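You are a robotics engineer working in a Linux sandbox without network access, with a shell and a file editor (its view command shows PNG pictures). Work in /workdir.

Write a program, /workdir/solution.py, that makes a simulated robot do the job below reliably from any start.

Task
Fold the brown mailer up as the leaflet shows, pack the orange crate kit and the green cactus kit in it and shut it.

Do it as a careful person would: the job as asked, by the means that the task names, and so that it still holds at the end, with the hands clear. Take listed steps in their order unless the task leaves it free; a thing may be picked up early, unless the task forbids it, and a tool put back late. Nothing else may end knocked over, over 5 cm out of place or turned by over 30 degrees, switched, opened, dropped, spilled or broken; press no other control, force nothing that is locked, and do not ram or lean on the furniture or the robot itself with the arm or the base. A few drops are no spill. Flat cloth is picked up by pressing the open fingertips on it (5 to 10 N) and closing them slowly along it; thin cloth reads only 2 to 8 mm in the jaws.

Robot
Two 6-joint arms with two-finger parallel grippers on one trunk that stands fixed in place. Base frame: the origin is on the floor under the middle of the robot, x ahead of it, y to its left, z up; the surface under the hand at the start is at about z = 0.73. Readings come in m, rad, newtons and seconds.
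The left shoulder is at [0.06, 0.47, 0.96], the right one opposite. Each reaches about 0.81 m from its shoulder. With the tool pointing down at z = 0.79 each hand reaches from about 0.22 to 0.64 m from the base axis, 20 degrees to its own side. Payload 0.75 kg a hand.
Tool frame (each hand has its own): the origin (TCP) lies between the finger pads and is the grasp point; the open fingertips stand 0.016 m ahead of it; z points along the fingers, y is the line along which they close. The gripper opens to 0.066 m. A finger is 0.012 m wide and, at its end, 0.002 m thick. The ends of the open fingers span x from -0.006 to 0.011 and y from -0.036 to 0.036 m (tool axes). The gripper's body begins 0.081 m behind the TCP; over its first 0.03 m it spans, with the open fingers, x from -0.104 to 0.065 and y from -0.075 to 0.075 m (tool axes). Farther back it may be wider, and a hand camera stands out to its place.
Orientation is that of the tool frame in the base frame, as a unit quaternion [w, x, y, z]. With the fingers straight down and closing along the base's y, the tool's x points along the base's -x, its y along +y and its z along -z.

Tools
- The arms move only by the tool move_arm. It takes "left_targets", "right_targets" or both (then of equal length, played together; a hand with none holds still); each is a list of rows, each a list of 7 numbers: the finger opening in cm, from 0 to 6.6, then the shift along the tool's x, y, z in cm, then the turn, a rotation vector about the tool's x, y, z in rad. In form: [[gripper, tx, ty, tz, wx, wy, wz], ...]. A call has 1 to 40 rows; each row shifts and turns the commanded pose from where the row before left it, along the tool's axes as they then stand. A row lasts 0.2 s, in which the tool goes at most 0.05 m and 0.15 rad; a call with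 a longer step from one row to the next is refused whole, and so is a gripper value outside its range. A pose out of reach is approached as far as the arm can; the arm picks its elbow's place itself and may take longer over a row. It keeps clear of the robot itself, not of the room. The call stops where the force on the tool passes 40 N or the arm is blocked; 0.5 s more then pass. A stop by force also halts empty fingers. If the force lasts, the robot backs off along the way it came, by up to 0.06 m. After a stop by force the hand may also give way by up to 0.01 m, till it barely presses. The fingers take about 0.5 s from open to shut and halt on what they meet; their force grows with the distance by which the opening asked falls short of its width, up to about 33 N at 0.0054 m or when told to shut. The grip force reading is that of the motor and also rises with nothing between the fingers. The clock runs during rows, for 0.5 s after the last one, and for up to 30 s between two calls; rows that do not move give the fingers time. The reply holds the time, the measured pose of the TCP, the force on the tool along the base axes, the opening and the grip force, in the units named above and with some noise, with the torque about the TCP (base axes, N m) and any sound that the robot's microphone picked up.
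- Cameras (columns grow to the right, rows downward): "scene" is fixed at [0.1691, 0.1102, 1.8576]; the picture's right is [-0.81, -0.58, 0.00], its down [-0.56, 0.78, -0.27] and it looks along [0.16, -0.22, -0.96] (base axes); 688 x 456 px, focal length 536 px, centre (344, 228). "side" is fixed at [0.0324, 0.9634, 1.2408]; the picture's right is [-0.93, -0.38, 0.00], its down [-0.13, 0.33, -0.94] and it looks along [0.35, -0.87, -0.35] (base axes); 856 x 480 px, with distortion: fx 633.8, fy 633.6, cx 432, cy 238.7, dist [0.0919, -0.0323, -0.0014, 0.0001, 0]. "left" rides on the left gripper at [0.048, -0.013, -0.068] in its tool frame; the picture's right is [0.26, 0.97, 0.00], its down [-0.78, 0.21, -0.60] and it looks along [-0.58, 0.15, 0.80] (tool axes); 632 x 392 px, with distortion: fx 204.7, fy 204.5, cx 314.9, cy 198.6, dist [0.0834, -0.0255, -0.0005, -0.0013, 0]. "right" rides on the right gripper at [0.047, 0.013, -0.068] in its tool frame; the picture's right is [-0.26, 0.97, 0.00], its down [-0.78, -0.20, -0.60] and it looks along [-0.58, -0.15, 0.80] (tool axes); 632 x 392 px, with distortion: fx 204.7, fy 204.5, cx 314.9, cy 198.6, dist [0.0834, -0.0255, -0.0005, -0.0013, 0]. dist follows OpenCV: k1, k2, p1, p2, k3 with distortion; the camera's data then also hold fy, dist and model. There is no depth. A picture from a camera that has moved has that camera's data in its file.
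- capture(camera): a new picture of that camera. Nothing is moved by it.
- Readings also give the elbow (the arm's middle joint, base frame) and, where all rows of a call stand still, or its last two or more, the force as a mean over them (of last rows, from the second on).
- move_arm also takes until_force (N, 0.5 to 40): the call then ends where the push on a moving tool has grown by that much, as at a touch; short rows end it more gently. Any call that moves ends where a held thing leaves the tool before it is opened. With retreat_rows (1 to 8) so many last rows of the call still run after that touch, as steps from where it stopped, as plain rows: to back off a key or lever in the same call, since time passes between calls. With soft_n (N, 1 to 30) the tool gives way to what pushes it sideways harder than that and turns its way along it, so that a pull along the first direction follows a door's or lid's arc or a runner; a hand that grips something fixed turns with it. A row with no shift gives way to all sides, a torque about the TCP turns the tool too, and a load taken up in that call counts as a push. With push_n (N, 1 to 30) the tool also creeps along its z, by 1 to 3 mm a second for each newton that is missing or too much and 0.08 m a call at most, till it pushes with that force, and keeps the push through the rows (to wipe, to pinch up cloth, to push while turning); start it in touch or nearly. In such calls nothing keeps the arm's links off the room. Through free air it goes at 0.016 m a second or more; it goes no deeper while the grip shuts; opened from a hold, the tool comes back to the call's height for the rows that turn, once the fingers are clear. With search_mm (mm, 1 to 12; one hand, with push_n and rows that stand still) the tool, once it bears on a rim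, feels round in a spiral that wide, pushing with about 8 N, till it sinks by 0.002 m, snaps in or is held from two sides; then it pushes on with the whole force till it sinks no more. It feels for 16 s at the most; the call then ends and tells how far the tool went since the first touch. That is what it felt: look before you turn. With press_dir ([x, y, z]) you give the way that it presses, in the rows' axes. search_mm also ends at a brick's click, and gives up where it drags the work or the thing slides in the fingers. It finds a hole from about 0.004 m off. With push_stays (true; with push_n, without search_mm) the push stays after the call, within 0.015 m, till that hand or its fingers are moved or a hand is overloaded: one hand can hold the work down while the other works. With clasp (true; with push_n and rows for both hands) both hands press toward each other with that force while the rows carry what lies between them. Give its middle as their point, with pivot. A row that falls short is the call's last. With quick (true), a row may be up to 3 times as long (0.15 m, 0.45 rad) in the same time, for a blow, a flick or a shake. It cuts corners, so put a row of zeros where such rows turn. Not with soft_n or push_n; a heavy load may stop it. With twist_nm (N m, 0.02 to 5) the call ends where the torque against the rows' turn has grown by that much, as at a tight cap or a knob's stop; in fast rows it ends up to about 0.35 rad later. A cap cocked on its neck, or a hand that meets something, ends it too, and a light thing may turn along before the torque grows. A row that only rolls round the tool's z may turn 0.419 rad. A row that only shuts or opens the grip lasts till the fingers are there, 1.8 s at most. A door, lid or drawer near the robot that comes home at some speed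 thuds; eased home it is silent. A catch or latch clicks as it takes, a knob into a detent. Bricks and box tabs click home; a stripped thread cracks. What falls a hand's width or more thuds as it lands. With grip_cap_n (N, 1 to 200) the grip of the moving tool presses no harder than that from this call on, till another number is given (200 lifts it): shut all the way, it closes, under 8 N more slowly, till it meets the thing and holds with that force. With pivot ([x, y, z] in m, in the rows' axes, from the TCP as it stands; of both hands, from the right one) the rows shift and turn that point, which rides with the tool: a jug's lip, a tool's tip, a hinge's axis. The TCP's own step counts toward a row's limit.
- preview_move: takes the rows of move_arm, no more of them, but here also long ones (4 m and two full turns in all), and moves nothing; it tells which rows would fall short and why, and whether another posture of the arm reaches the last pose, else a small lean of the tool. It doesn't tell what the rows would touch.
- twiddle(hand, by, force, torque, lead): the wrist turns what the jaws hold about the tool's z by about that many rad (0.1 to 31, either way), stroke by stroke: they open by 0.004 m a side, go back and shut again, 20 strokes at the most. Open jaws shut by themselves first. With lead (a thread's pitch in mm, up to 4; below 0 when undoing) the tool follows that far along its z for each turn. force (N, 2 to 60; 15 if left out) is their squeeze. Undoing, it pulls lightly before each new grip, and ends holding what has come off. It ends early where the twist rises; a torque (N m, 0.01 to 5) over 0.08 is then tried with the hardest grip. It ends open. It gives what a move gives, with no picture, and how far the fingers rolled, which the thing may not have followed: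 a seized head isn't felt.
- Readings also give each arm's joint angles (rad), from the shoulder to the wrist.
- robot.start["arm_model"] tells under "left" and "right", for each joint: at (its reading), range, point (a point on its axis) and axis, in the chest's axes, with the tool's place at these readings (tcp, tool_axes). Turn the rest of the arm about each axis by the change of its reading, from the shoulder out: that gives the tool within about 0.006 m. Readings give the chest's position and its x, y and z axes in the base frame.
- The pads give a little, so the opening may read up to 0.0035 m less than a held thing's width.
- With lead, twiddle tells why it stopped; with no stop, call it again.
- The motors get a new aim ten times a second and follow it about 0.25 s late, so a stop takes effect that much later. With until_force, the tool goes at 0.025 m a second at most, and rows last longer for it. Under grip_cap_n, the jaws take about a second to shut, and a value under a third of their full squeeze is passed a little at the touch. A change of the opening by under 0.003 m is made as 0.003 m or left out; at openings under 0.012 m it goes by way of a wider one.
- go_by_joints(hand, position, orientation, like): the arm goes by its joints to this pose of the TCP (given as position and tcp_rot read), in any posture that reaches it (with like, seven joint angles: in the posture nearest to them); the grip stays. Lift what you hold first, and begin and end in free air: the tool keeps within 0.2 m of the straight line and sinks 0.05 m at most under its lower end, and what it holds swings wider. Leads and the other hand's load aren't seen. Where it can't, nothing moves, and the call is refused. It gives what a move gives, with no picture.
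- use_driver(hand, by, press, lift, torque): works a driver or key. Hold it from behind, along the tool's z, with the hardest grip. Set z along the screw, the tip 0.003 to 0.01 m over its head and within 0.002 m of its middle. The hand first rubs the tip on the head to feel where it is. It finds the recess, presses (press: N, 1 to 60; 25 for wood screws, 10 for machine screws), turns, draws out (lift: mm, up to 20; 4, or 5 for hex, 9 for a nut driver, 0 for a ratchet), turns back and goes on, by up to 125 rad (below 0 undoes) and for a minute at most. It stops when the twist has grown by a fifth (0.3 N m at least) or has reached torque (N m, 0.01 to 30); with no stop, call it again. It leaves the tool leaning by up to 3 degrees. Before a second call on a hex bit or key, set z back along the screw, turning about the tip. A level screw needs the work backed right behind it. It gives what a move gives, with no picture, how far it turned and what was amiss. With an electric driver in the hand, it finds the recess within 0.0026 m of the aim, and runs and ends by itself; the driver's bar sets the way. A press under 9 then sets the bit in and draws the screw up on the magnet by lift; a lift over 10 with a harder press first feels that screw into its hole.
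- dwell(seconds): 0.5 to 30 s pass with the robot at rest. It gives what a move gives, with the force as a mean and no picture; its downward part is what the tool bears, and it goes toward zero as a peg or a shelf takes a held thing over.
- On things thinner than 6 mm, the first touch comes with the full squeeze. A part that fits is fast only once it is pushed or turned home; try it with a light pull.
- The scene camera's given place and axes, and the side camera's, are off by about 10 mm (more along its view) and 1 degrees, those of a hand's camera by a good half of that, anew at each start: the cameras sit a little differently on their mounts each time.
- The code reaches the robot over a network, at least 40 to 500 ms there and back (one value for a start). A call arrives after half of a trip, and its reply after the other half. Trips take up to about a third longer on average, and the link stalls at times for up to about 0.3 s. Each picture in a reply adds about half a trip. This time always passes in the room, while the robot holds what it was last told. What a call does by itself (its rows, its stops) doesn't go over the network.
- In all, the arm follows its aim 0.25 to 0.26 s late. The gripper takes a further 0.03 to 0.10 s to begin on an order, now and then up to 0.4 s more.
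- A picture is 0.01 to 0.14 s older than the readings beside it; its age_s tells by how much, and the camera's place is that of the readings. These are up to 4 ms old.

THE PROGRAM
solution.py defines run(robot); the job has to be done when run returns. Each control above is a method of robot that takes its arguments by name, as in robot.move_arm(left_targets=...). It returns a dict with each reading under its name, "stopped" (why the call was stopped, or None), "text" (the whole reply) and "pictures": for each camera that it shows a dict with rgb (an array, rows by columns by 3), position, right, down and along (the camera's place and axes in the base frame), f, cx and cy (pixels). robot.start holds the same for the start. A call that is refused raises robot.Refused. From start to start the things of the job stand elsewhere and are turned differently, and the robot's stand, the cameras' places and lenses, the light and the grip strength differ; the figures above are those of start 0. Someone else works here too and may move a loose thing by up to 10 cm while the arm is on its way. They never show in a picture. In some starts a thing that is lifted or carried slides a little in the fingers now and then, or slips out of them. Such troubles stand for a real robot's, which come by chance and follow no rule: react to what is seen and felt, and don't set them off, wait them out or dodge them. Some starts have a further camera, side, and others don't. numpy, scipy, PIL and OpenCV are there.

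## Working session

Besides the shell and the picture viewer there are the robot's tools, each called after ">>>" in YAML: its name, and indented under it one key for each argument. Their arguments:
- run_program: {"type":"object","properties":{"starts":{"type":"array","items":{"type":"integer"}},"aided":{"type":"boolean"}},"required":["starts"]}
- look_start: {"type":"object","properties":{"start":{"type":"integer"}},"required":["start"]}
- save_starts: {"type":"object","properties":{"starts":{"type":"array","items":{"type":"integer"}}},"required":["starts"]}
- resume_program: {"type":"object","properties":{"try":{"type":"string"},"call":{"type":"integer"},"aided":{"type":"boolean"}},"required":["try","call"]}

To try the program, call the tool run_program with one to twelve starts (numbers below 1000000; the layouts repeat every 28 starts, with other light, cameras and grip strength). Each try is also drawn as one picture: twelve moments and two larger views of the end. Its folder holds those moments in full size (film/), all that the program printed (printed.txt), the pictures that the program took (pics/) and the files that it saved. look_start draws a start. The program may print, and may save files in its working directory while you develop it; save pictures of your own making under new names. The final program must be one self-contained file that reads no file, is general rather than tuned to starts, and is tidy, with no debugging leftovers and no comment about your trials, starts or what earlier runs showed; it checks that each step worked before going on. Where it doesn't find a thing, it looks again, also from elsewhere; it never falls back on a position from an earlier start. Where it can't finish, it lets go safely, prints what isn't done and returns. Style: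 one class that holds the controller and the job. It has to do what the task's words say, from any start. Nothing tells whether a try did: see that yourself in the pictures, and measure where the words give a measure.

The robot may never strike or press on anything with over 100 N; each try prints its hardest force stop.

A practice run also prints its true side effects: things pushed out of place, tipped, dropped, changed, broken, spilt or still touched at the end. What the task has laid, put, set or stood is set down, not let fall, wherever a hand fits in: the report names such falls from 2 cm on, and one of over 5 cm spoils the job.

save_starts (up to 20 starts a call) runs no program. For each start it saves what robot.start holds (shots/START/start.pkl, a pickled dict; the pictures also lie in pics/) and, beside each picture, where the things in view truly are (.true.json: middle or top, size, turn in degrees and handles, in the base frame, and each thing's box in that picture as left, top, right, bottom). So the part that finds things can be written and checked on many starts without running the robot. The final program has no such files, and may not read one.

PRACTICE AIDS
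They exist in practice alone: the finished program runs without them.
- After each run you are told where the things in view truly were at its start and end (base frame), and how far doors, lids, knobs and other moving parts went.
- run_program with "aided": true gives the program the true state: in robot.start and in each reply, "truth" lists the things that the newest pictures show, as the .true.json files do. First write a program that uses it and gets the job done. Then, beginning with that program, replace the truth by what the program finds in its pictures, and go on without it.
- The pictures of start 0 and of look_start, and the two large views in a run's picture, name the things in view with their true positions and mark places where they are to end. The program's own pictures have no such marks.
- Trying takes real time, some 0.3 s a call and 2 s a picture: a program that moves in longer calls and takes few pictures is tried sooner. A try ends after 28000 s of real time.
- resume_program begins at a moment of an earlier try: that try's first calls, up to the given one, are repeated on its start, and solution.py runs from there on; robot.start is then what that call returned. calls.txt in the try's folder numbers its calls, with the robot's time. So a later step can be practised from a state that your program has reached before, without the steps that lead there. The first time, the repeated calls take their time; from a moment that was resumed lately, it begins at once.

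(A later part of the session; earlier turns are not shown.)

```bash
cd /workdir && ls -la . src dev tmp | head -120 && wc -l src/*.py dev/*.py
```

```text
.:
total 44
drwxr-xr-x  9 agent agent 4096 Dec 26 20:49 .
drwxr-xr-x 22 root  root  4096 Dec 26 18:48 ..
drwxr-xr-x  3 agent agent 4096 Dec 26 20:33 dev
drwxr-xr-x  2 agent agent 4096 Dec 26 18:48 pics
drwxr-xr-x 29 agent agent 4096 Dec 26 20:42 runs
drwxr-xr-x 30 agent agent 4096 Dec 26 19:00 shots
-rw-r--r--  1 agent agent  243 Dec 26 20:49 solution.py
drwxr-xr-x  2 agent agent 4096 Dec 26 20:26 src
drwxr-xr-x  3 agent agent 4096 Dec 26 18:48 start0
drwxr-xr-x  2 agent agent 4096 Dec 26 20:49 tmp

dev:
total 92
drwxr-xr-x 3 agent agent  4096 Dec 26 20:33 .
drwxr-xr-x 9 agent agent  4096 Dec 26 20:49 ..
drwxr-xr-x 2 agent agent  4096 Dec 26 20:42 __pycache__
-rw-r--r-- 1 agent agent   560 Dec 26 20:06 build.py
-rw-r--r-- 1 agent agent 28688 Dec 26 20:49 core.py
-rw-r--r-- 1 agent agent  3322 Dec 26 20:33 dbg.py
-rw-r--r-- 1 agent agent  3633 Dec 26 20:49 exp1.py
-rw-r--r-- 1 agent agent  4824 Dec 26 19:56 flat.py
-rw-r--r-- 1 agent agent  5498 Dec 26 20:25 geo.py
-rw-r--r-- 1 agent agent   777 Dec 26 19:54 kin.py
-rw-r--r-- 1 agent agent  7846 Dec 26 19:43 lib.py
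-rw-r--r-- 1 agent agent   489 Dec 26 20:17 mock.py
-rw-r--r-- 1 agent agent  1253 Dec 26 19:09 tile.py

src:
total 52
drwxr-xr-x 2 agent agent 4096 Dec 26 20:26 .
drwxr-xr-x 9 agent agent 4096 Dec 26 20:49 ..
-rw-r--r-- 1 agent agent 3579 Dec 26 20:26 a_base.py
-rw-r--r-- 1 agent agent 4145 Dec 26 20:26 b_mailer.py
-rw-r--r-- 1 agent agent 6766 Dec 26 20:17 c_vision.py
-rw-r--r-- 1 agent agent  229 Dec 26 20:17 l_init.py
-rw-r--r-- 1 agent agent 5051 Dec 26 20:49 m_motion.py
-rw-r--r-- 1 agent agent 5509 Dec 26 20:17 n_seeing.py
-rw-r--r-- 1 agent agent 3383 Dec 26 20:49 o_hands.py

tmp:
total 32772
drwxr-xr-x 2 agent agent    4096 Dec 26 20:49 .
drwxr-xr-x 9 agent agent    4096 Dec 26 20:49 ..
-rw-r--r-- 1 agent agent  507349 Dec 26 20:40 a.png
-rw-r--r-- 1 agent agent 5990528 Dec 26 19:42 avg.npy
-rw-r--r-- 1 agent agent    2575 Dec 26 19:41 avg.py
-rw-r--r-- 1 agent agent 6852864 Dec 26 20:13 avg2.npy
-rw-r--r-- 1 agent agent     609 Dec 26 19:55 c.py
-rw-r--r-- 1 agent agent  156991 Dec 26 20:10 cal11.pkl
-rw-r--r-- 1 agent agent 6107638 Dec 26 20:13 cal11b.pkl
-rw-r--r-- 1 agent agent    9041 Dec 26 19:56 cal62.pkl
-rw-r--r-- 1 agent agent     486 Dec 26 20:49 d1.py
-rw-r--r-- 1 agent agent     747 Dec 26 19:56 f1.py
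-rw-r--r-- 1 agent agent    1671 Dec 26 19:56 f2.py
-rw-r--r-- 1 agent agent     915 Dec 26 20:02 f3.py
-rw-r--r-- 1 agent agent     760 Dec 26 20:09 f4.py
-rw-r--r-- 1 agent agent    1932 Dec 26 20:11 f5.py
-rw-r--r-- 1 agent agent    2421 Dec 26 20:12 f6.py
-rw-r--r-- 1 agent agent    1339 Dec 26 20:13 f7.py
-rw-r--r-- 1 agent agent    1210 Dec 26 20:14 f8.py
-rw-r--r-- 1 agent agent    1163 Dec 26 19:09 g.py
-rw-r--r-- 1 agent agent     551 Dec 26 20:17 g1.py
-rw-r--r-- 1 agent agent     611 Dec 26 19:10 j.py
-rw-r--r-- 1 agent agent     780 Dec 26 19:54 j2.py
-rw-r--r-- 1 agent agent     627 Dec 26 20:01 j3.py
-rw-r--r-- 1 agent agent    1192 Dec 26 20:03 lay.py
-rw-r--r-- 1 agent agent     511 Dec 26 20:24 lay2.py
-rw-r--r-- 1 agent agent 4369341 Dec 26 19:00 m0.png
-rw-r--r-- 1 agent agent 4424528 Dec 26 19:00 m1.png
-rw-r--r-- 1 agent agent 5014390 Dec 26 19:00 m2.png
-rw-r--r-- 1 agent agent     668 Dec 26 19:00 mont.py
-rw-r--r-- 1 agent agent    1238 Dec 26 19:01 ortho.py
-rw-r--r-- 1 agent agent     712 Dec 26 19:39 pl.py
-rw-r--r-- 1 agent agent    1130 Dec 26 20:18 t1.py
-rw-r--r-- 1 agent agent     905 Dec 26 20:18 t2.py
  107 src/a_base.py
   93 src/b_mailer.py
  129 src/c_vision.py
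    8 src/l_init.py
   92 src/m_motion.py
  109 src/n_seeing.py
   64 src/o_hands.py
   13 dev/build.py
  610 dev/core.py
   53 dev/dbg.py
   59 dev/exp1.py
   71 dev/flat.py
   92 dev/geo.py
   16 dev/kin.py
  143 dev/lib.py
   10 dev/mock.py
   18 dev/tile.py
 1687 total
```

```bash
cd /workdir && cat src/a_base.py src/b_mailer.py src/m_motion.py src/o_hands.py
```

```text
import cv2
import numpy as np
from scipy.spatial.transform import Rotation

inv = np.linalg.inv
norm = np.linalg.norm
rad = np.radians

HANDS = ("left", "right")
SIDE = {"left": -1, "right": 1}      # which end of the mailer a hand works at
TABLE = 0.73

# The arm: link lengths, and how its soft joints give and stick.
UPPER_ARM, FOREARM, HAND, UPPER_ARM_BEND = 0.3058, 0.3, 0.1998, 0.1974
FINGERTIP = np.array([0.003, 0.0, 0.0163])                      # from the TCP
GIVE = 1 / np.array([43.0, 265.0, 227.0, 78.0, 37.0, 10.4])     # rad per N m
STICK = np.array([5.5, 11.0, 9.0, 0.0, 4.0, 0.0]) / 1000        # rad
OPEN = 0.066


def rot(vector):
    return cv2.Rodrigues(np.array(vector, float))[0]


def rotvec(matrix):
    return Rotation.from_matrix(matrix).as_rotvec()


def turn(axis, degrees):
    """Rotation about x, y or z (axis 0, 1 or 2)."""
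    return rot(np.eye(3)[axis] * rad(degrees))


def facing(azimuth, slope, roll):
    """A tool that points toward an azimuth and down by a slope. At roll 0 its camera is underneath."""
    return turn(2, azimuth) @ turn(1, 90 + slope) @ turn(2, roll)


def pose(position=(0, 0, 0), rotation=np.eye(3)):
    result = np.eye(4)
    result[:3, :3], result[:3, 3] = rotation, position
    return result


def nudge(six):
    return pose(six[:3], rot(six[3:]))


def apply(frame, points):
    return np.asarray(points) @ frame[:3, :3].T + frame[:3, 3]


def shifted(frame, by):
    return pose(frame[:3, 3] + by, frame[:3, :3])


def between(a, b, share):
    swing = rotvec(a[:3, :3].T @ b[:3, :3])
    return pose(a[:3, 3] + share * (b - a)[:3, 3], a[:3, :3] @ rot(share * swing))


def apart(a, b):
    """Distance and angle between two poses."""
    return norm((b - a)[:3, 3]), norm(rotvec(a[:3, :3].T @ b[:3, :3]))


def unit(vector):
    return np.asarray(vector, float) / norm(vector)


def mm(*values):
    return np.array(values, float) / 1000


def wrap(angle):
    return (angle + np.pi) % (2 * np.pi) - np.pi


def forward(q):
    """Pose of the fingertips' middle, from the shoulder, and its position Jacobian."""
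    waist = rot([0, 0, q[0]])
    elbow = waist @ rot([0, q[1] + UPPER_ARM_BEND, 0]) @ [0, 0, UPPER_ARM]
    fore = waist @ rot([0, q[1] + q[2], 0])
    wrist = elbow + fore[:, 2] * FOREARM
    rolled = fore @ rot([0, 0, q[3]])
    tool = rolled @ rot([0, q[4], 0]) @ rot([0, 0, q[5]])
    tip = wrist + tool @ (FINGERTIP + [0, 0, HAND])
    axes = [waist[:, 2], waist[:, 1], waist[:, 1], fore[:, 2], rolled[:, 1], tool[:, 2]]
    levers = tip - np.array([np.zeros(3), np.zeros(3), elbow, wrist, wrist, wrist])
    return pose(tip, tool), np.cross(axes, levers).T


def inverse(tip, near):
    """Joint angles that give this fingertip pose, with the wrist as near to `near` as can be."""
    tool = tip[:3, :3]
    wrist = tip[:3, 3] - tool @ (FINGERTIP + [0, 0, HAND])
    cosine = (wrist @ wrist - UPPER_ARM ** 2 - FOREARM ** 2) / (2 * UPPER_ARM * FOREARM)
    bend = np.arccos(np.clip(cosine, -1, 1))
    lean = np.arctan2(norm(wrist[:2]), wrist[2]) - np.arctan2(
        FOREARM * np.sin(bend), UPPER_ARM + FOREARM * np.cos(bend))
    waist = np.arctan2(wrist[1], wrist[0])
    m = (rot([0, 0, waist]) @ rot([0, lean + bend, 0])).T @ tool
    angles = np.array([np.arctan2(m[1, 2], m[0, 2]), np.arccos(np.clip(m[2, 2], -1, 1)),
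                       np.arctan2(m[2, 1], -m[2, 0])])
    flipped = wrap(angles * [1, -1, 1] + [np.pi, 0, np.pi])
    best = min(angles, flipped, key=lambda a: np.abs(a - near[3:]).sum())
    return np.r_[waist, lean - UPPER_ARM_BEND, bend + UPPER_ARM_BEND, best]
# The mailer's own frame lies under the middle of its floor: x to the right, y to the lid.
# A panel: the panel it hangs on, a point and the axis of its crease, its outline in the flat blank (mm).
def mirrored(half):
    return half + [(-x, y) for x, y in half[::-1]]


def make_panels():
    panels = {
        "floor": (None, (0, 0), (0, 0), mirrored([(88, -56.5), (88, 56.5)])),
        "front": ("floor", (0, -56.5), (-1, 0),
                  mirrored([(3, -109.5), (8, -112), (11, -120), (85, -120), (85, -56.5)])),
        "back": ("floor", (0, 56.5), (1, 0), mirrored([(85, 56.5), (85, 119.5)])),
        "lid": ("back", (0, 119.5), (1, 0), mirrored([(76.5, 119.5), (76.5, 229.5)])),
        "tuck": ("lid", (0, 229.5), (1, 0),
                 mirrored([(73, 229.5), (73, 264), (71, 274), (66, 280), (60, 284), (51, 286)])),
    }
    ear = [(85, 59.5), (134, 59.5), (138, 64), (138, 101), (113, 115), (85, 117)]
    wing = [(76.5, 122), (90, 124), (100, 130), (112, 142), (122, 154), (132, 169), (132, 203), (76.5, 222)]
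    for hand, side in SIDE.items():
        for name, parent, outline in (
                ("outer", "floor", [(88, -57), (151, -57), (151, 57), (88, 57)]),
                ("top", hand + " outer", [(151, -53.5), (158, -53.5), (158, 53.5), (151, 53.5)]),
                ("inner", hand + " top", [(158, -53.5), (220, -50.5), (220, 50.5), (158, 53.5)]),
                ("front ear", "front", [(x, -y) for x, y in ear]),
                ("back ear", "back", ear),
                ("wing", "lid", wing)):
            panels[f"{hand} {name}"] = (parent, (side * outline[0][0], 0), (0, -side),
                                        [(side * x, y) for x, y in outline])
    return panels


PANELS = make_panels()
CARD = 0.003


def panel_frames(fold):
    """For each panel, the map from the flat blank to where the crease angles (degrees) put it."""
    frames = {}
    for name, (parent, point, axis, _) in PANELS.items():
        crease = mm(*point, 1.5)
        swing = pose(crease, rot(np.r_[axis, 0] * rad(fold.get(name, 0)))) @ pose(-crease)
        frames[name] = frames[parent] @ swing if parent else np.eye(4)
    return frames


def folded(name, point, fold):
    """Where a point of a panel (mm, in the flat blank) goes with these crease angles."""
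    return apply(panel_frames(fold)[name], mm(*point)) * 1000


def corners(name, height=CARD):
    outline = np.array(PANELS[name][3]) / 1000
    return np.c_[outline, np.full(len(outline), height)]


# The flat blank as it looks from above, on a grid.
CELL = 0.0015
GRID = np.dstack(np.meshgrid(np.arange(-170, 171) * CELL, np.arange(-100, 214) * CELL, CARD))


def painted(outlines):
    """Share of each grid cell that these outlines (mm) cover."""
    fine = 4
    image = np.zeros((GRID.shape[0] * fine, GRID.shape[1] * fine), np.uint8)
    for outline in outlines:
        cells = (np.array(outline) / 1000 - GRID[0, 0, :2]) / CELL
        cv2.fillPoly(image, [np.round((cells * fine + (fine - 1) / 2) * 16).astype(np.int32)], 255, shift=4)
    return cv2.resize(image, GRID.shape[1::-1], interpolation=cv2.INTER_AREA).astype(np.float32) / 255


def blur(image, sigma):
    return cv2.GaussianBlur(image, (0, 0), sigma)


def make_template():
    """Pinkness and brightness of the blank: card is pinker than wood, creases and slots are dark."""
    def bar(x0, x1, y0, y1):
        return [(x0, y0), (x1, y0), (x1, y1), (x0, y1)]

    creases = [bar(-half, half, y - 2, y + 2) for half, y in ((88, -56.5), (88, 56.5), (77, 119.5), (73, 229.5))]
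    slots, slits = [], []
    for s in (-1, 1):
        creases += [bar(s * x - 2, s * x + 2, y0, y1) for x, y0, y1 in (
            (88, -57, 57), (151, -55, 55), (158, -54, 54), (85, 59, 118), (85, -118, -59), (76.5, 122, 222))]
        for t in (-1, 1):
            slots.append(bar(s * 78.7, s * 83.3, t * 18, t * 42))
            slits.append(bar(s * 86, s * 135, t * 57.3, t * 59.2))
    card = painted([panel[3] for panel in PANELS.values()] + slits)
    crease = blur(painted(creases), 1)
    return card + 0.5 * crease, -0.12 * crease - 0.5 * painted(slots + slits)


TEMPLATE = make_template()
class Motion:
    def setup_arms(self):
        self.readings = self.robot.start
        model = self.readings["arm_model"]
        self.shoulder = {h: pose(np.add(self.readings["chest position"], model[h]["point"][1])) for h in HANDS}
        self.joints = {h: np.array([0, 0, 1.5, 0, 1.0, 0]) for h in HANDS}
        self.trail = {h: np.array([STICK, -STICK]) for h in HANDS}    # behind the aim, either way
        self.way = {h: np.zeros(6) for h in HANDS}
        self.note(self.readings)
        self.aim = {h: self.read_tcp(h) for h in HANDS}
        self.goal = {h: (self.tip(h), OPEN, np.zeros(3)) for h in HANDS}
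        self.planned = dict(self.joints)

    def note(self, reply):
        self.readings = reply
        for h in HANDS:
            self.joints[h] = inverse(inv(self.shoulder[h]) @ self.read_tcp(h) @ pose(FINGERTIP), self.joints[h])

    def read_tcp(self, hand):
        w, x, y, z = self.readings[hand + "_tcp_rot"]
        return pose(self.readings[hand + "_position"], Rotation.from_quat([x, y, z, w]).as_matrix())

    def tip(self, hand, joints=None, state=None):
        """Where the fingertips' middle truly is."""
        offset, stand, _ = (self.state if state is None else state)[PART[hand]].reshape(3, 6)
        return self.shoulder[hand] @ nudge(stand) @ forward((self.joints[hand] if joints is None else joints) + offset)[0]

    def sampled(self, hand, keys, speed, spin):
        """The way through the key frames (pose, opening, force), cut into rows."""
        rows, last = [], self.goal[hand]
        for key in keys:
            key = key if isinstance(key, tuple) else (key,)
            frame = key[0]
            gap = key[1] if len(key) > 1 and key[1] is not None else last[1]
            force = np.array(key[2], float) if len(key) > 2 else np.zeros(3)
            distance, angle = apart(last[0], frame)
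            count = int(np.ceil(max(distance / speed / 0.2, angle / spin / 0.2, norm(force - last[2]) / 8, 0.5)))
            for share in np.arange(1, count + 1) / count:
                rows.append((between(last[0], frame, share), last[1] + share * (gap - last[1]),
                             last[2] + share * (force - last[2])))
            last = (frame, gap, force)
        return rows

    def aims(self, hand, rows):
        """What to command so that the soft, sticking joints follow these rows."""
        shoulder, q, way = self.shoulder[hand], self.planned[hand], self.way[hand]
        offset, stand, _ = self.state[PART[hand]].reshape(3, 6)
        for frame, gap, force in rows:
            wanted = inverse(inv(shoulder @ nudge(stand)) @ frame, q + offset) - offset
            load = GIVE * (forward(wanted)[1].T @ force)
            way = np.clip(way + wrap(wanted - q) / 0.002, -1, 1)
            q = wanted
            up, down = self.trail[hand]
            trail = (up + down) / 2 + way * (up - down) / 2
            yield shoulder @ forward(q + load + trail)[0] @ pose(-FINGERTIP), gap, q, way

    def move(self, speed=0.2, spin=0.65, rest=0, free=False, **paths):
        """Plays the hands' paths together. Returns whether they were played in full."""
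        rows = {h: self.sampled(h, p if isinstance(p, list) else [p], speed, spin) for h, p in paths.items()}
        count = max(map(len, rows.values())) + rest
        plans = {h: list(self.aims(h, r + r[-1:] * (count - len(r)))) for h, r in rows.items()}
        table = {h: [] for h in plans}
        for i in range(count):
            sizes = [apart(self.aim[h], plans[h][i][0]) for h in plans]
            parts = int(np.ceil(max(max(d / 0.049, a / 0.148, 0.5) for d, a in sizes)))
            for h in plans:
                start, (end, gap, self.planned[h], self.way[h]) = self.aim[h], plans[h][i]
                for share in np.arange(1, parts + 1) / parts:
                    here = between(start, end, share)
                    step = inv(self.aim[h]) @ here
                    table[h].append(np.r_[np.clip(gap * 100, 0, 6.6), step[:3, 3] * 100, rotvec(step[:3, :3])].tolist())
                    self.aim[h] = here
        for h in plans:
            self.goal[h] = rows[h][-1]
        whole = True
        for i in range(0, len(next(iter(table.values()))), 40):
            reply = self.robot.move_arm(**{h + "_targets": t[i:i + 40] for h, t in table.items()})
            self.note(reply)
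            self.heard += reply["text"]
            if reply["stopped"] or "short" in reply["text"] or "out of reach" in reply["text"]:
                whole = False
                break
        if not whole:
            for h in HANDS if reply["stopped"] else plans:
                self.aim[h], self.planned[h] = self.read_tcp(h), self.joints[h]
                self.goal[h] = (self.tip(h), self.goal[h][1], np.zeros(3))
        elif free:
            for h in plans:
                _, _, q, way = plans[h][-1]
                error = np.clip(wrap(q - self.joints[h]), -0.01, 0.01) * (STICK > 0)
                self.trail[h] += 0.35 * error * np.array([way > 0.9, way < -0.9])
        return whole
class Hands:
    def spot(self, hand, point, azimuth=180, slope=90, roll=90):
        """A fingertip pose in the mailer's frame (mm, degrees), given for the right hand, mirrored for the left."""
        mirror = np.diag([SIDE[hand], 1, 1])
        return self.mailer() @ pose(mirror @ mm(*point), mirror @ facing(azimuth, slope, roll) @ np.diag([1, SIDE[hand], 1]))

    def toward(self, hand, vector):
        """A direction in the mailer's frame, given for the right hand, in base axes."""
        return self.mailer()[:3, :3] @ np.multiply(vector, [SIDE[hand], 1, 1])

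    def fly(self, gap=None, **goals):
        """A move through free air."""
        paths = {h: [(frame, gap) for frame in (g if isinstance(g, list) else [g])] for h, g in goals.items()}
        return self.move(speed=0.24, spin=0.72, free=True, **paths)

    def hold(self, hand, frame, force=16):
        """Presses the shut fingers on the card."""
        self.fly(gap=0, **{hand: shifted(frame, mm(0, 0, 25))})
        return self.move(speed=0.06, **{hand: [frame, (frame, 0, [0, 0, -force])]})

    def lift(self, *hands, by=60):
        """Takes the force off, then rises."""
        return self.move(speed=0.15, **{h: [self.goal[h][0], shifted(self.goal[h][0], mm(0, 0, by))] for h in hands})

    def drag(self, hand, by):
        """Slides the mailer under the hand that holds it."""
        frame, gap, force = self.goal[hand]
        start, end = self.tip(hand), shifted(frame, by)
        pull = force - 0.4 * force[2] * unit(by)
        self.move(speed=0.1, **{hand: [(frame, gap, pull), (end, gap, pull), (end, gap, force)]})
        self.state[PART["mailer"]][:2] += (self.tip(hand) - start)[:2, 3]
        self.doubt(0.004, 2)

    def swinger(self, hand, crease, outward, roll, slope=79):
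        """Makes key frames that put the outer pad's tip at a radius and angle about a crease on the table.

        `crease` is a point on it, and `outward` the azimuth from there to the panel's edge.
        """
        out = turn(2, outward)[:, 0]

        def key(radius, angle, height=0.0, push=0.0, gap=OPEN):
            along = out * np.cos(rad(angle)) + [0, 0, np.sin(rad(angle))]
            frame = self.spot(hand, np.r_[crease, height] + radius * along, outward + 180, slope, roll)
            across = frame[:3, 1] * np.sign(frame[2, 1])
            return shifted(frame, across * gap / 2), gap, self.toward(hand, -push * along)
        return key

    def pry(self, hand, holder, key, reach, degrees, squeeze=9):
        """Lifts a flat panel by its edge: the pad stands on the table, presses on the edge and swings up with it."""
        self.fly(gap=OPEN, **{hand: key(reach + 6, 0, 25)[0]})
        self.move(speed=0.04, **{hand: [key(reach + 6, 0, -2.5), key(reach + 1, 0, -2.5)]})
        frame, gap, force = self.goal[holder]

        def braced(*keys):
            return {hand: list(keys), holder: [(frame, gap, force - 0.8 * k[2] * [1, 1, 0]) for k in keys]}

        self.move(**braced(*[key(reach, 0, -2, push) for push in np.linspace(0, squeeze, 4)[1:]]))
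        self.probe("pressed")
        self.move(**braced(*[key(reach, angle, 0, squeeze) for angle in np.linspace(5, degrees, int(degrees / 6))]))
        self.probe("pried")
        self.move(**braced(key(reach, degrees), key(reach + 10, degrees, 4), key(reach + 20, degrees, 8)))

    def probe(self, tag):
        pass
```

```bash
cd /workdir && cat dev/exp1.py dev/dbg.py solution.py tmp/d1.py
```

```text
from core import *
VIEWS=[((120,0,170),180,90,45),((150,40,60),180,90,0),((130,90,70),180,85,-55),((110,30,75),205,58,50),((140,30,60),180,85,130),((120,30,85),95,62,40)]
def calibrate(d):
    sc=d.capture('scene'); s,*g=d.find_blank(sc,True); d.state[-3:]=g; d.doubt(.03,5); d.measure_flat(sc)
    pics=[]
    for v in VIEWS:
        d.fly(gap=OPEN,**{h:d.spot(h,*v) for h in HANDS}); d.move(rest=1,**{h:d.goal[h][0] for h in HANDS})
        for h in HANDS: pics.append(d.capture(h))
    for rnd in range(2):
        d.spread=np.diag(SPREAD**2); d.doubt(.03,5)
        for h in HANDS: d.measure_fingers([p for p in pics if p['camera']==h])
        d.measure_flat(sc); L=[]
        for i,p in enumerate(pics):
            g=d.find_blank(p,False)[1:] if i<2 and rnd==0 else None
            L.append(d.measure_flat(p,g))
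        d.p('calib',np.array(L)*100,d.state[-3:]*1000)
def relook(d,h):
    d.doubt(.003,1.5); l=d.measure_flat(d.capture(h)); d.p('relook',f'{l:.2f}',d.state[-3:]*[1000,1000,57.3]); d.q()
def start(d,x=.345):
    d.fly(left=d.spot('left',(100,0,100)),right=d.spot('right',(170,0,100)))
    d.hold('left',d.spot('left',(40,0,3),185,65,80)); d.q('held')
    d.drag('left',np.r_[x-d.state[-3],0,0]); d.q('dragged')
def steps(d,keys,n,speed=.07,tag=''):
    for i in range(0,len(keys),n): d.move(speed=speed,right=keys[i:i+n]); d.q(tag+' '+d.err('right'))
def front(d):
    start(d,.385); d.lift('left',by=25)
    d.hold('left',d.spot('left',(20,38,3),195,60,85))
    d.fly(gap=OPEN,right=d.spot('right',(45,-80,70),90,79,-90)); relook(d,'right')
    key=d.swinger('right',(40,-56.5),270,-90)
    d.pry('right','left',key,63.5,85); d.q('released'); d.pic('side')
    d.move(speed=.1,right=[key(80,45),key(78,12,gap=.05),key(52,20,gap=.05)]); d.q('under')
    steps(d,[key(52,a,gap=.04) for a in range(30,171,10)],3); d.pic('side')
    d.move(speed=.1,right=[key(52,a,gap=.04) for a in range(160,59,-20)]); d.q('back'); d.pic('side')
def scoop(d,upto=150):
    T=[(0,(95,183),36,180),(10,(85,175),28,182),(20,(72,165),18,190),(35,(60,150),10,200),(60,(55,135),10,205),(90,(50,120),12,203),(120,(50,113),22,195),(150,(50,110),34,190)]
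    keys=[d.spot('right',(150,183,4),180,36,0)]
    for a in range(0,upto+1,10):
        x,y,el,az=[np.interp(a,[t[0] for t in T],v) for v in np.array([(*t[1],t[2],t[3]) for t in T]).T]
        p=folded('back',(x,y,-3),{'back':a}); p[2]=max(p[2],4); keys.append(d.spot('right',p,az,el,0))
    return keys
def back(d):
    start(d); d.lift('left',by=25)
    d.hold('left',d.spot('left',(40,165,3),140,52,50))
    d.fly(gap=OPEN,right=d.spot('right',(135,120,70),180,79,90)); relook(d,'right')
    d.pry('right','left',d.swinger('right',(76.5,183),0,90),55.5,80); d.q('released'); d.lift('left',by=30)
    keys=scoop(d)
    d.fly(gap=0,right=shifted(keys[0],mm(0,-10,50)),left=d.spot('left',(75,-42,33),190,38,0))
    d.hold('left',d.spot('left',(75,-42,3),190,38,0)); d.fly(right=keys[0]); d.mark('scoop')
    steps(d,keys[1:7],2); d.pic('side'); steps(d,keys[7:],2);d.pic('side')
    d.move(speed=.1,right=keys[::-1][1:10]); d.q('back'); d.pic('side')
def side(d):
    start(d); d.lift('left',by=25)
    d.hold('left',d.spot('left',(0,0,3),180,70,90))
    d.fly(gap=OPEN,right=d.spot('right',(190,-20,70),180,79,90)); relook(d,'right')
    key=d.swinger('right',(154.5,0),0,90)
    d.pry('right','left',key,65,75); d.q('released'); d.pic('side')
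    d.move(speed=.1,right=[key(80,45),key(78,5),key(52,12)]); d.q('under')
    steps(d,[key(52,a) for a in range(20,171,15)],2); d.pic('side')
    d.move(speed=.1,right=[key(52,a) for a in range(150,29,-20)]); d.q('back'); d.pic('side')
import pickle,os,glob,time
from core import *
import core
np.set_printoptions(precision=1,suppress=True,linewidth=170)
class Spy:
    def __init__(s,robot,dev): s._r=robot; s._d=dev; s.start=robot.start; s.Refused=robot.Refused
    def __getattr__(s,n):
        f=getattr(s._r,n)
        def g(**k):
            r=f(**k); s._d.spy(n,k,r); return r
        return g
def start_no(): return int(os.getcwd().split('start')[-1].split('_')[0])
class Dev(Packer):
    def __init__(s,robot):
        s.out=open('log.txt','w'); s.truth={}; s.seen={}; s.log=[]; s.pics={}; s.ncall=0; s.tagname=''
        s.spy('start',{},robot.start); Packer.__init__(s,Spy(robot,s))
    def p(s,*a): print(*a,file=s.out,flush=True)
    def spy(s,n,k,r):
        if n!='start': s.ncall+=1
        if 'truth' in r:
            s.seen={t['name'].replace('brown mailer ',''):t for t in r['truth']}; s.truth.update(s.seen)
        if r.get('stopped'): s.p('   STOPPED',r['stopped'][:110])
        for l in r.get('text','').split('\n'):
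            if any(w in l for w in('sound','heard','short','click','reach')): s.p('   TEXT',l[:200])
        if n=='capture':
            c=k['camera']; p=r['pictures'][c]; name=f'{len(s.pics):02d}{s.tagname}_{c}'
            s.pics[name]=dict(p,truth=r.get('truth'),alltruth=dict(s.truth),joints={h:s.joints[h].copy() for h in HANDS},state=s.state.copy(),spread=s.spread.copy(),fold=dict(s.fold),tcp={h:s.read_tcp(h) for h in HANDS},gaps={h:s.readings[h+'_finger_gap'] for h in HANDS},shoulder=s.shoulder)
            cv2.imwrite(f'p_{name}.png',p['rgb'][:,:,::-1])
        else: s.log.append({a:b for a,b in r.items() if a not in('pictures','text','arm_model')})
    def pic(s,c,tag=''):
        s.tagname=tag; p=s.robot.capture(camera=c)['pictures'][c]; s.tagname=''; return p
    def save(s): pickle.dump((s.log,s.pics),open('log.pkl','wb'))
    def angles(s):
        return ' '.join(f"{''.join(w[0] for w in n.split()) if ' ' in n else n}={t['now']:.0f}" for n,t in sorted(s.seen.items()) if 'now' in t and abs(t['now'])>.5)
    def true_box(s):
        t=s.truth['brown mailer']; return pose([*t['centre'][:2],.73],turn(2,t['yaw']))
    def q(s,tag=''):
        m=s.truth.get('brown mailer',{}); s.p(f"{s.ncall} {s.readings['clock']:.0f}s",tag,'|',*m.get('centre',[]),m.get('yaw'),m.get('tilt'),s.angles())
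    def err(s,h):
        T=s.tip(h);G=s.goal[h][0]; return f"{h[0]} e{(T-G)[:3,3]*1000} r{np.degrees(rotvec(T[:3,:3]@G[:3,:3].T))} F{np.array(s.readings[h+'_ft_force'])}"
    SKIP=('robot','out','log','pics','readings','truth','seen')
    def mark(s,name):
        pickle.dump({k:v for k,v in s.__dict__.items() if k not in s.SKIP}|{'truth':s.truth},open(f'ck_{name}.pkl','wb')); s.p(f'CHECKPOINT {name} call {s.ncall} clock {s.readings["clock"]}')
    def load(s,run,name):
        f=glob.glob(f'/workdir/runs/{run}*/ck_{name}.pkl'); assert len(f)==1,f
        t=s.truth; s.__dict__.update(pickle.load(open(f[0],'rb'))); s.truth.update(t); s.note(s.readings)
def lean(az,el,roll=0):
    """tool pointing toward azimuth az, el below level; roll 0: hand camera underneath/behind, rail level"""
    return turn(2,az)@turn(1,90+el)@turn(2,roll)
def _probe(s,tag): s.q(tag); s.p('     ',s.err('left'),'|',s.err('right'))
Dev.probe=_probe
def _dwell(s,t): s.note(s.robot.dwell(seconds=t))
Dev.dwell=_dwell
import sys; sys.path.insert(0,'/workdir/dev')
from dbg import *
import exp1
def run(robot):
    d=Dev(robot)
    try:
        exp1.calibrate(d); d.mark('cal')
        [0,exp1.back,exp1.side,exp1.front][start_no()//28](d)
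    finally: d.save()
import sys; sys.path.insert(0,'/workdir/dev')
from geo import *
import exp1
class D(Dry,Packer):
    def q(s,*a): pass
    def pic(s,*a): pass
    def err(s,h): return ''
    def dwell(s,t): pass
    def p(s,*a): pass
    def mark(s,*a): pass
exp1.relook=lambda *a:None
for f in sys.argv[1:]:
    print('==',f); d=D(R0(21)); d.verbose=False; d.begin(.297,-.045,-93)
    for v in exp1.VIEWS: d.fly(gap=OPEN,**{h:d.spot(h,*v) for h in HANDS})
    getattr(exp1,f)(d); print(d.rows*.2,'s')
```

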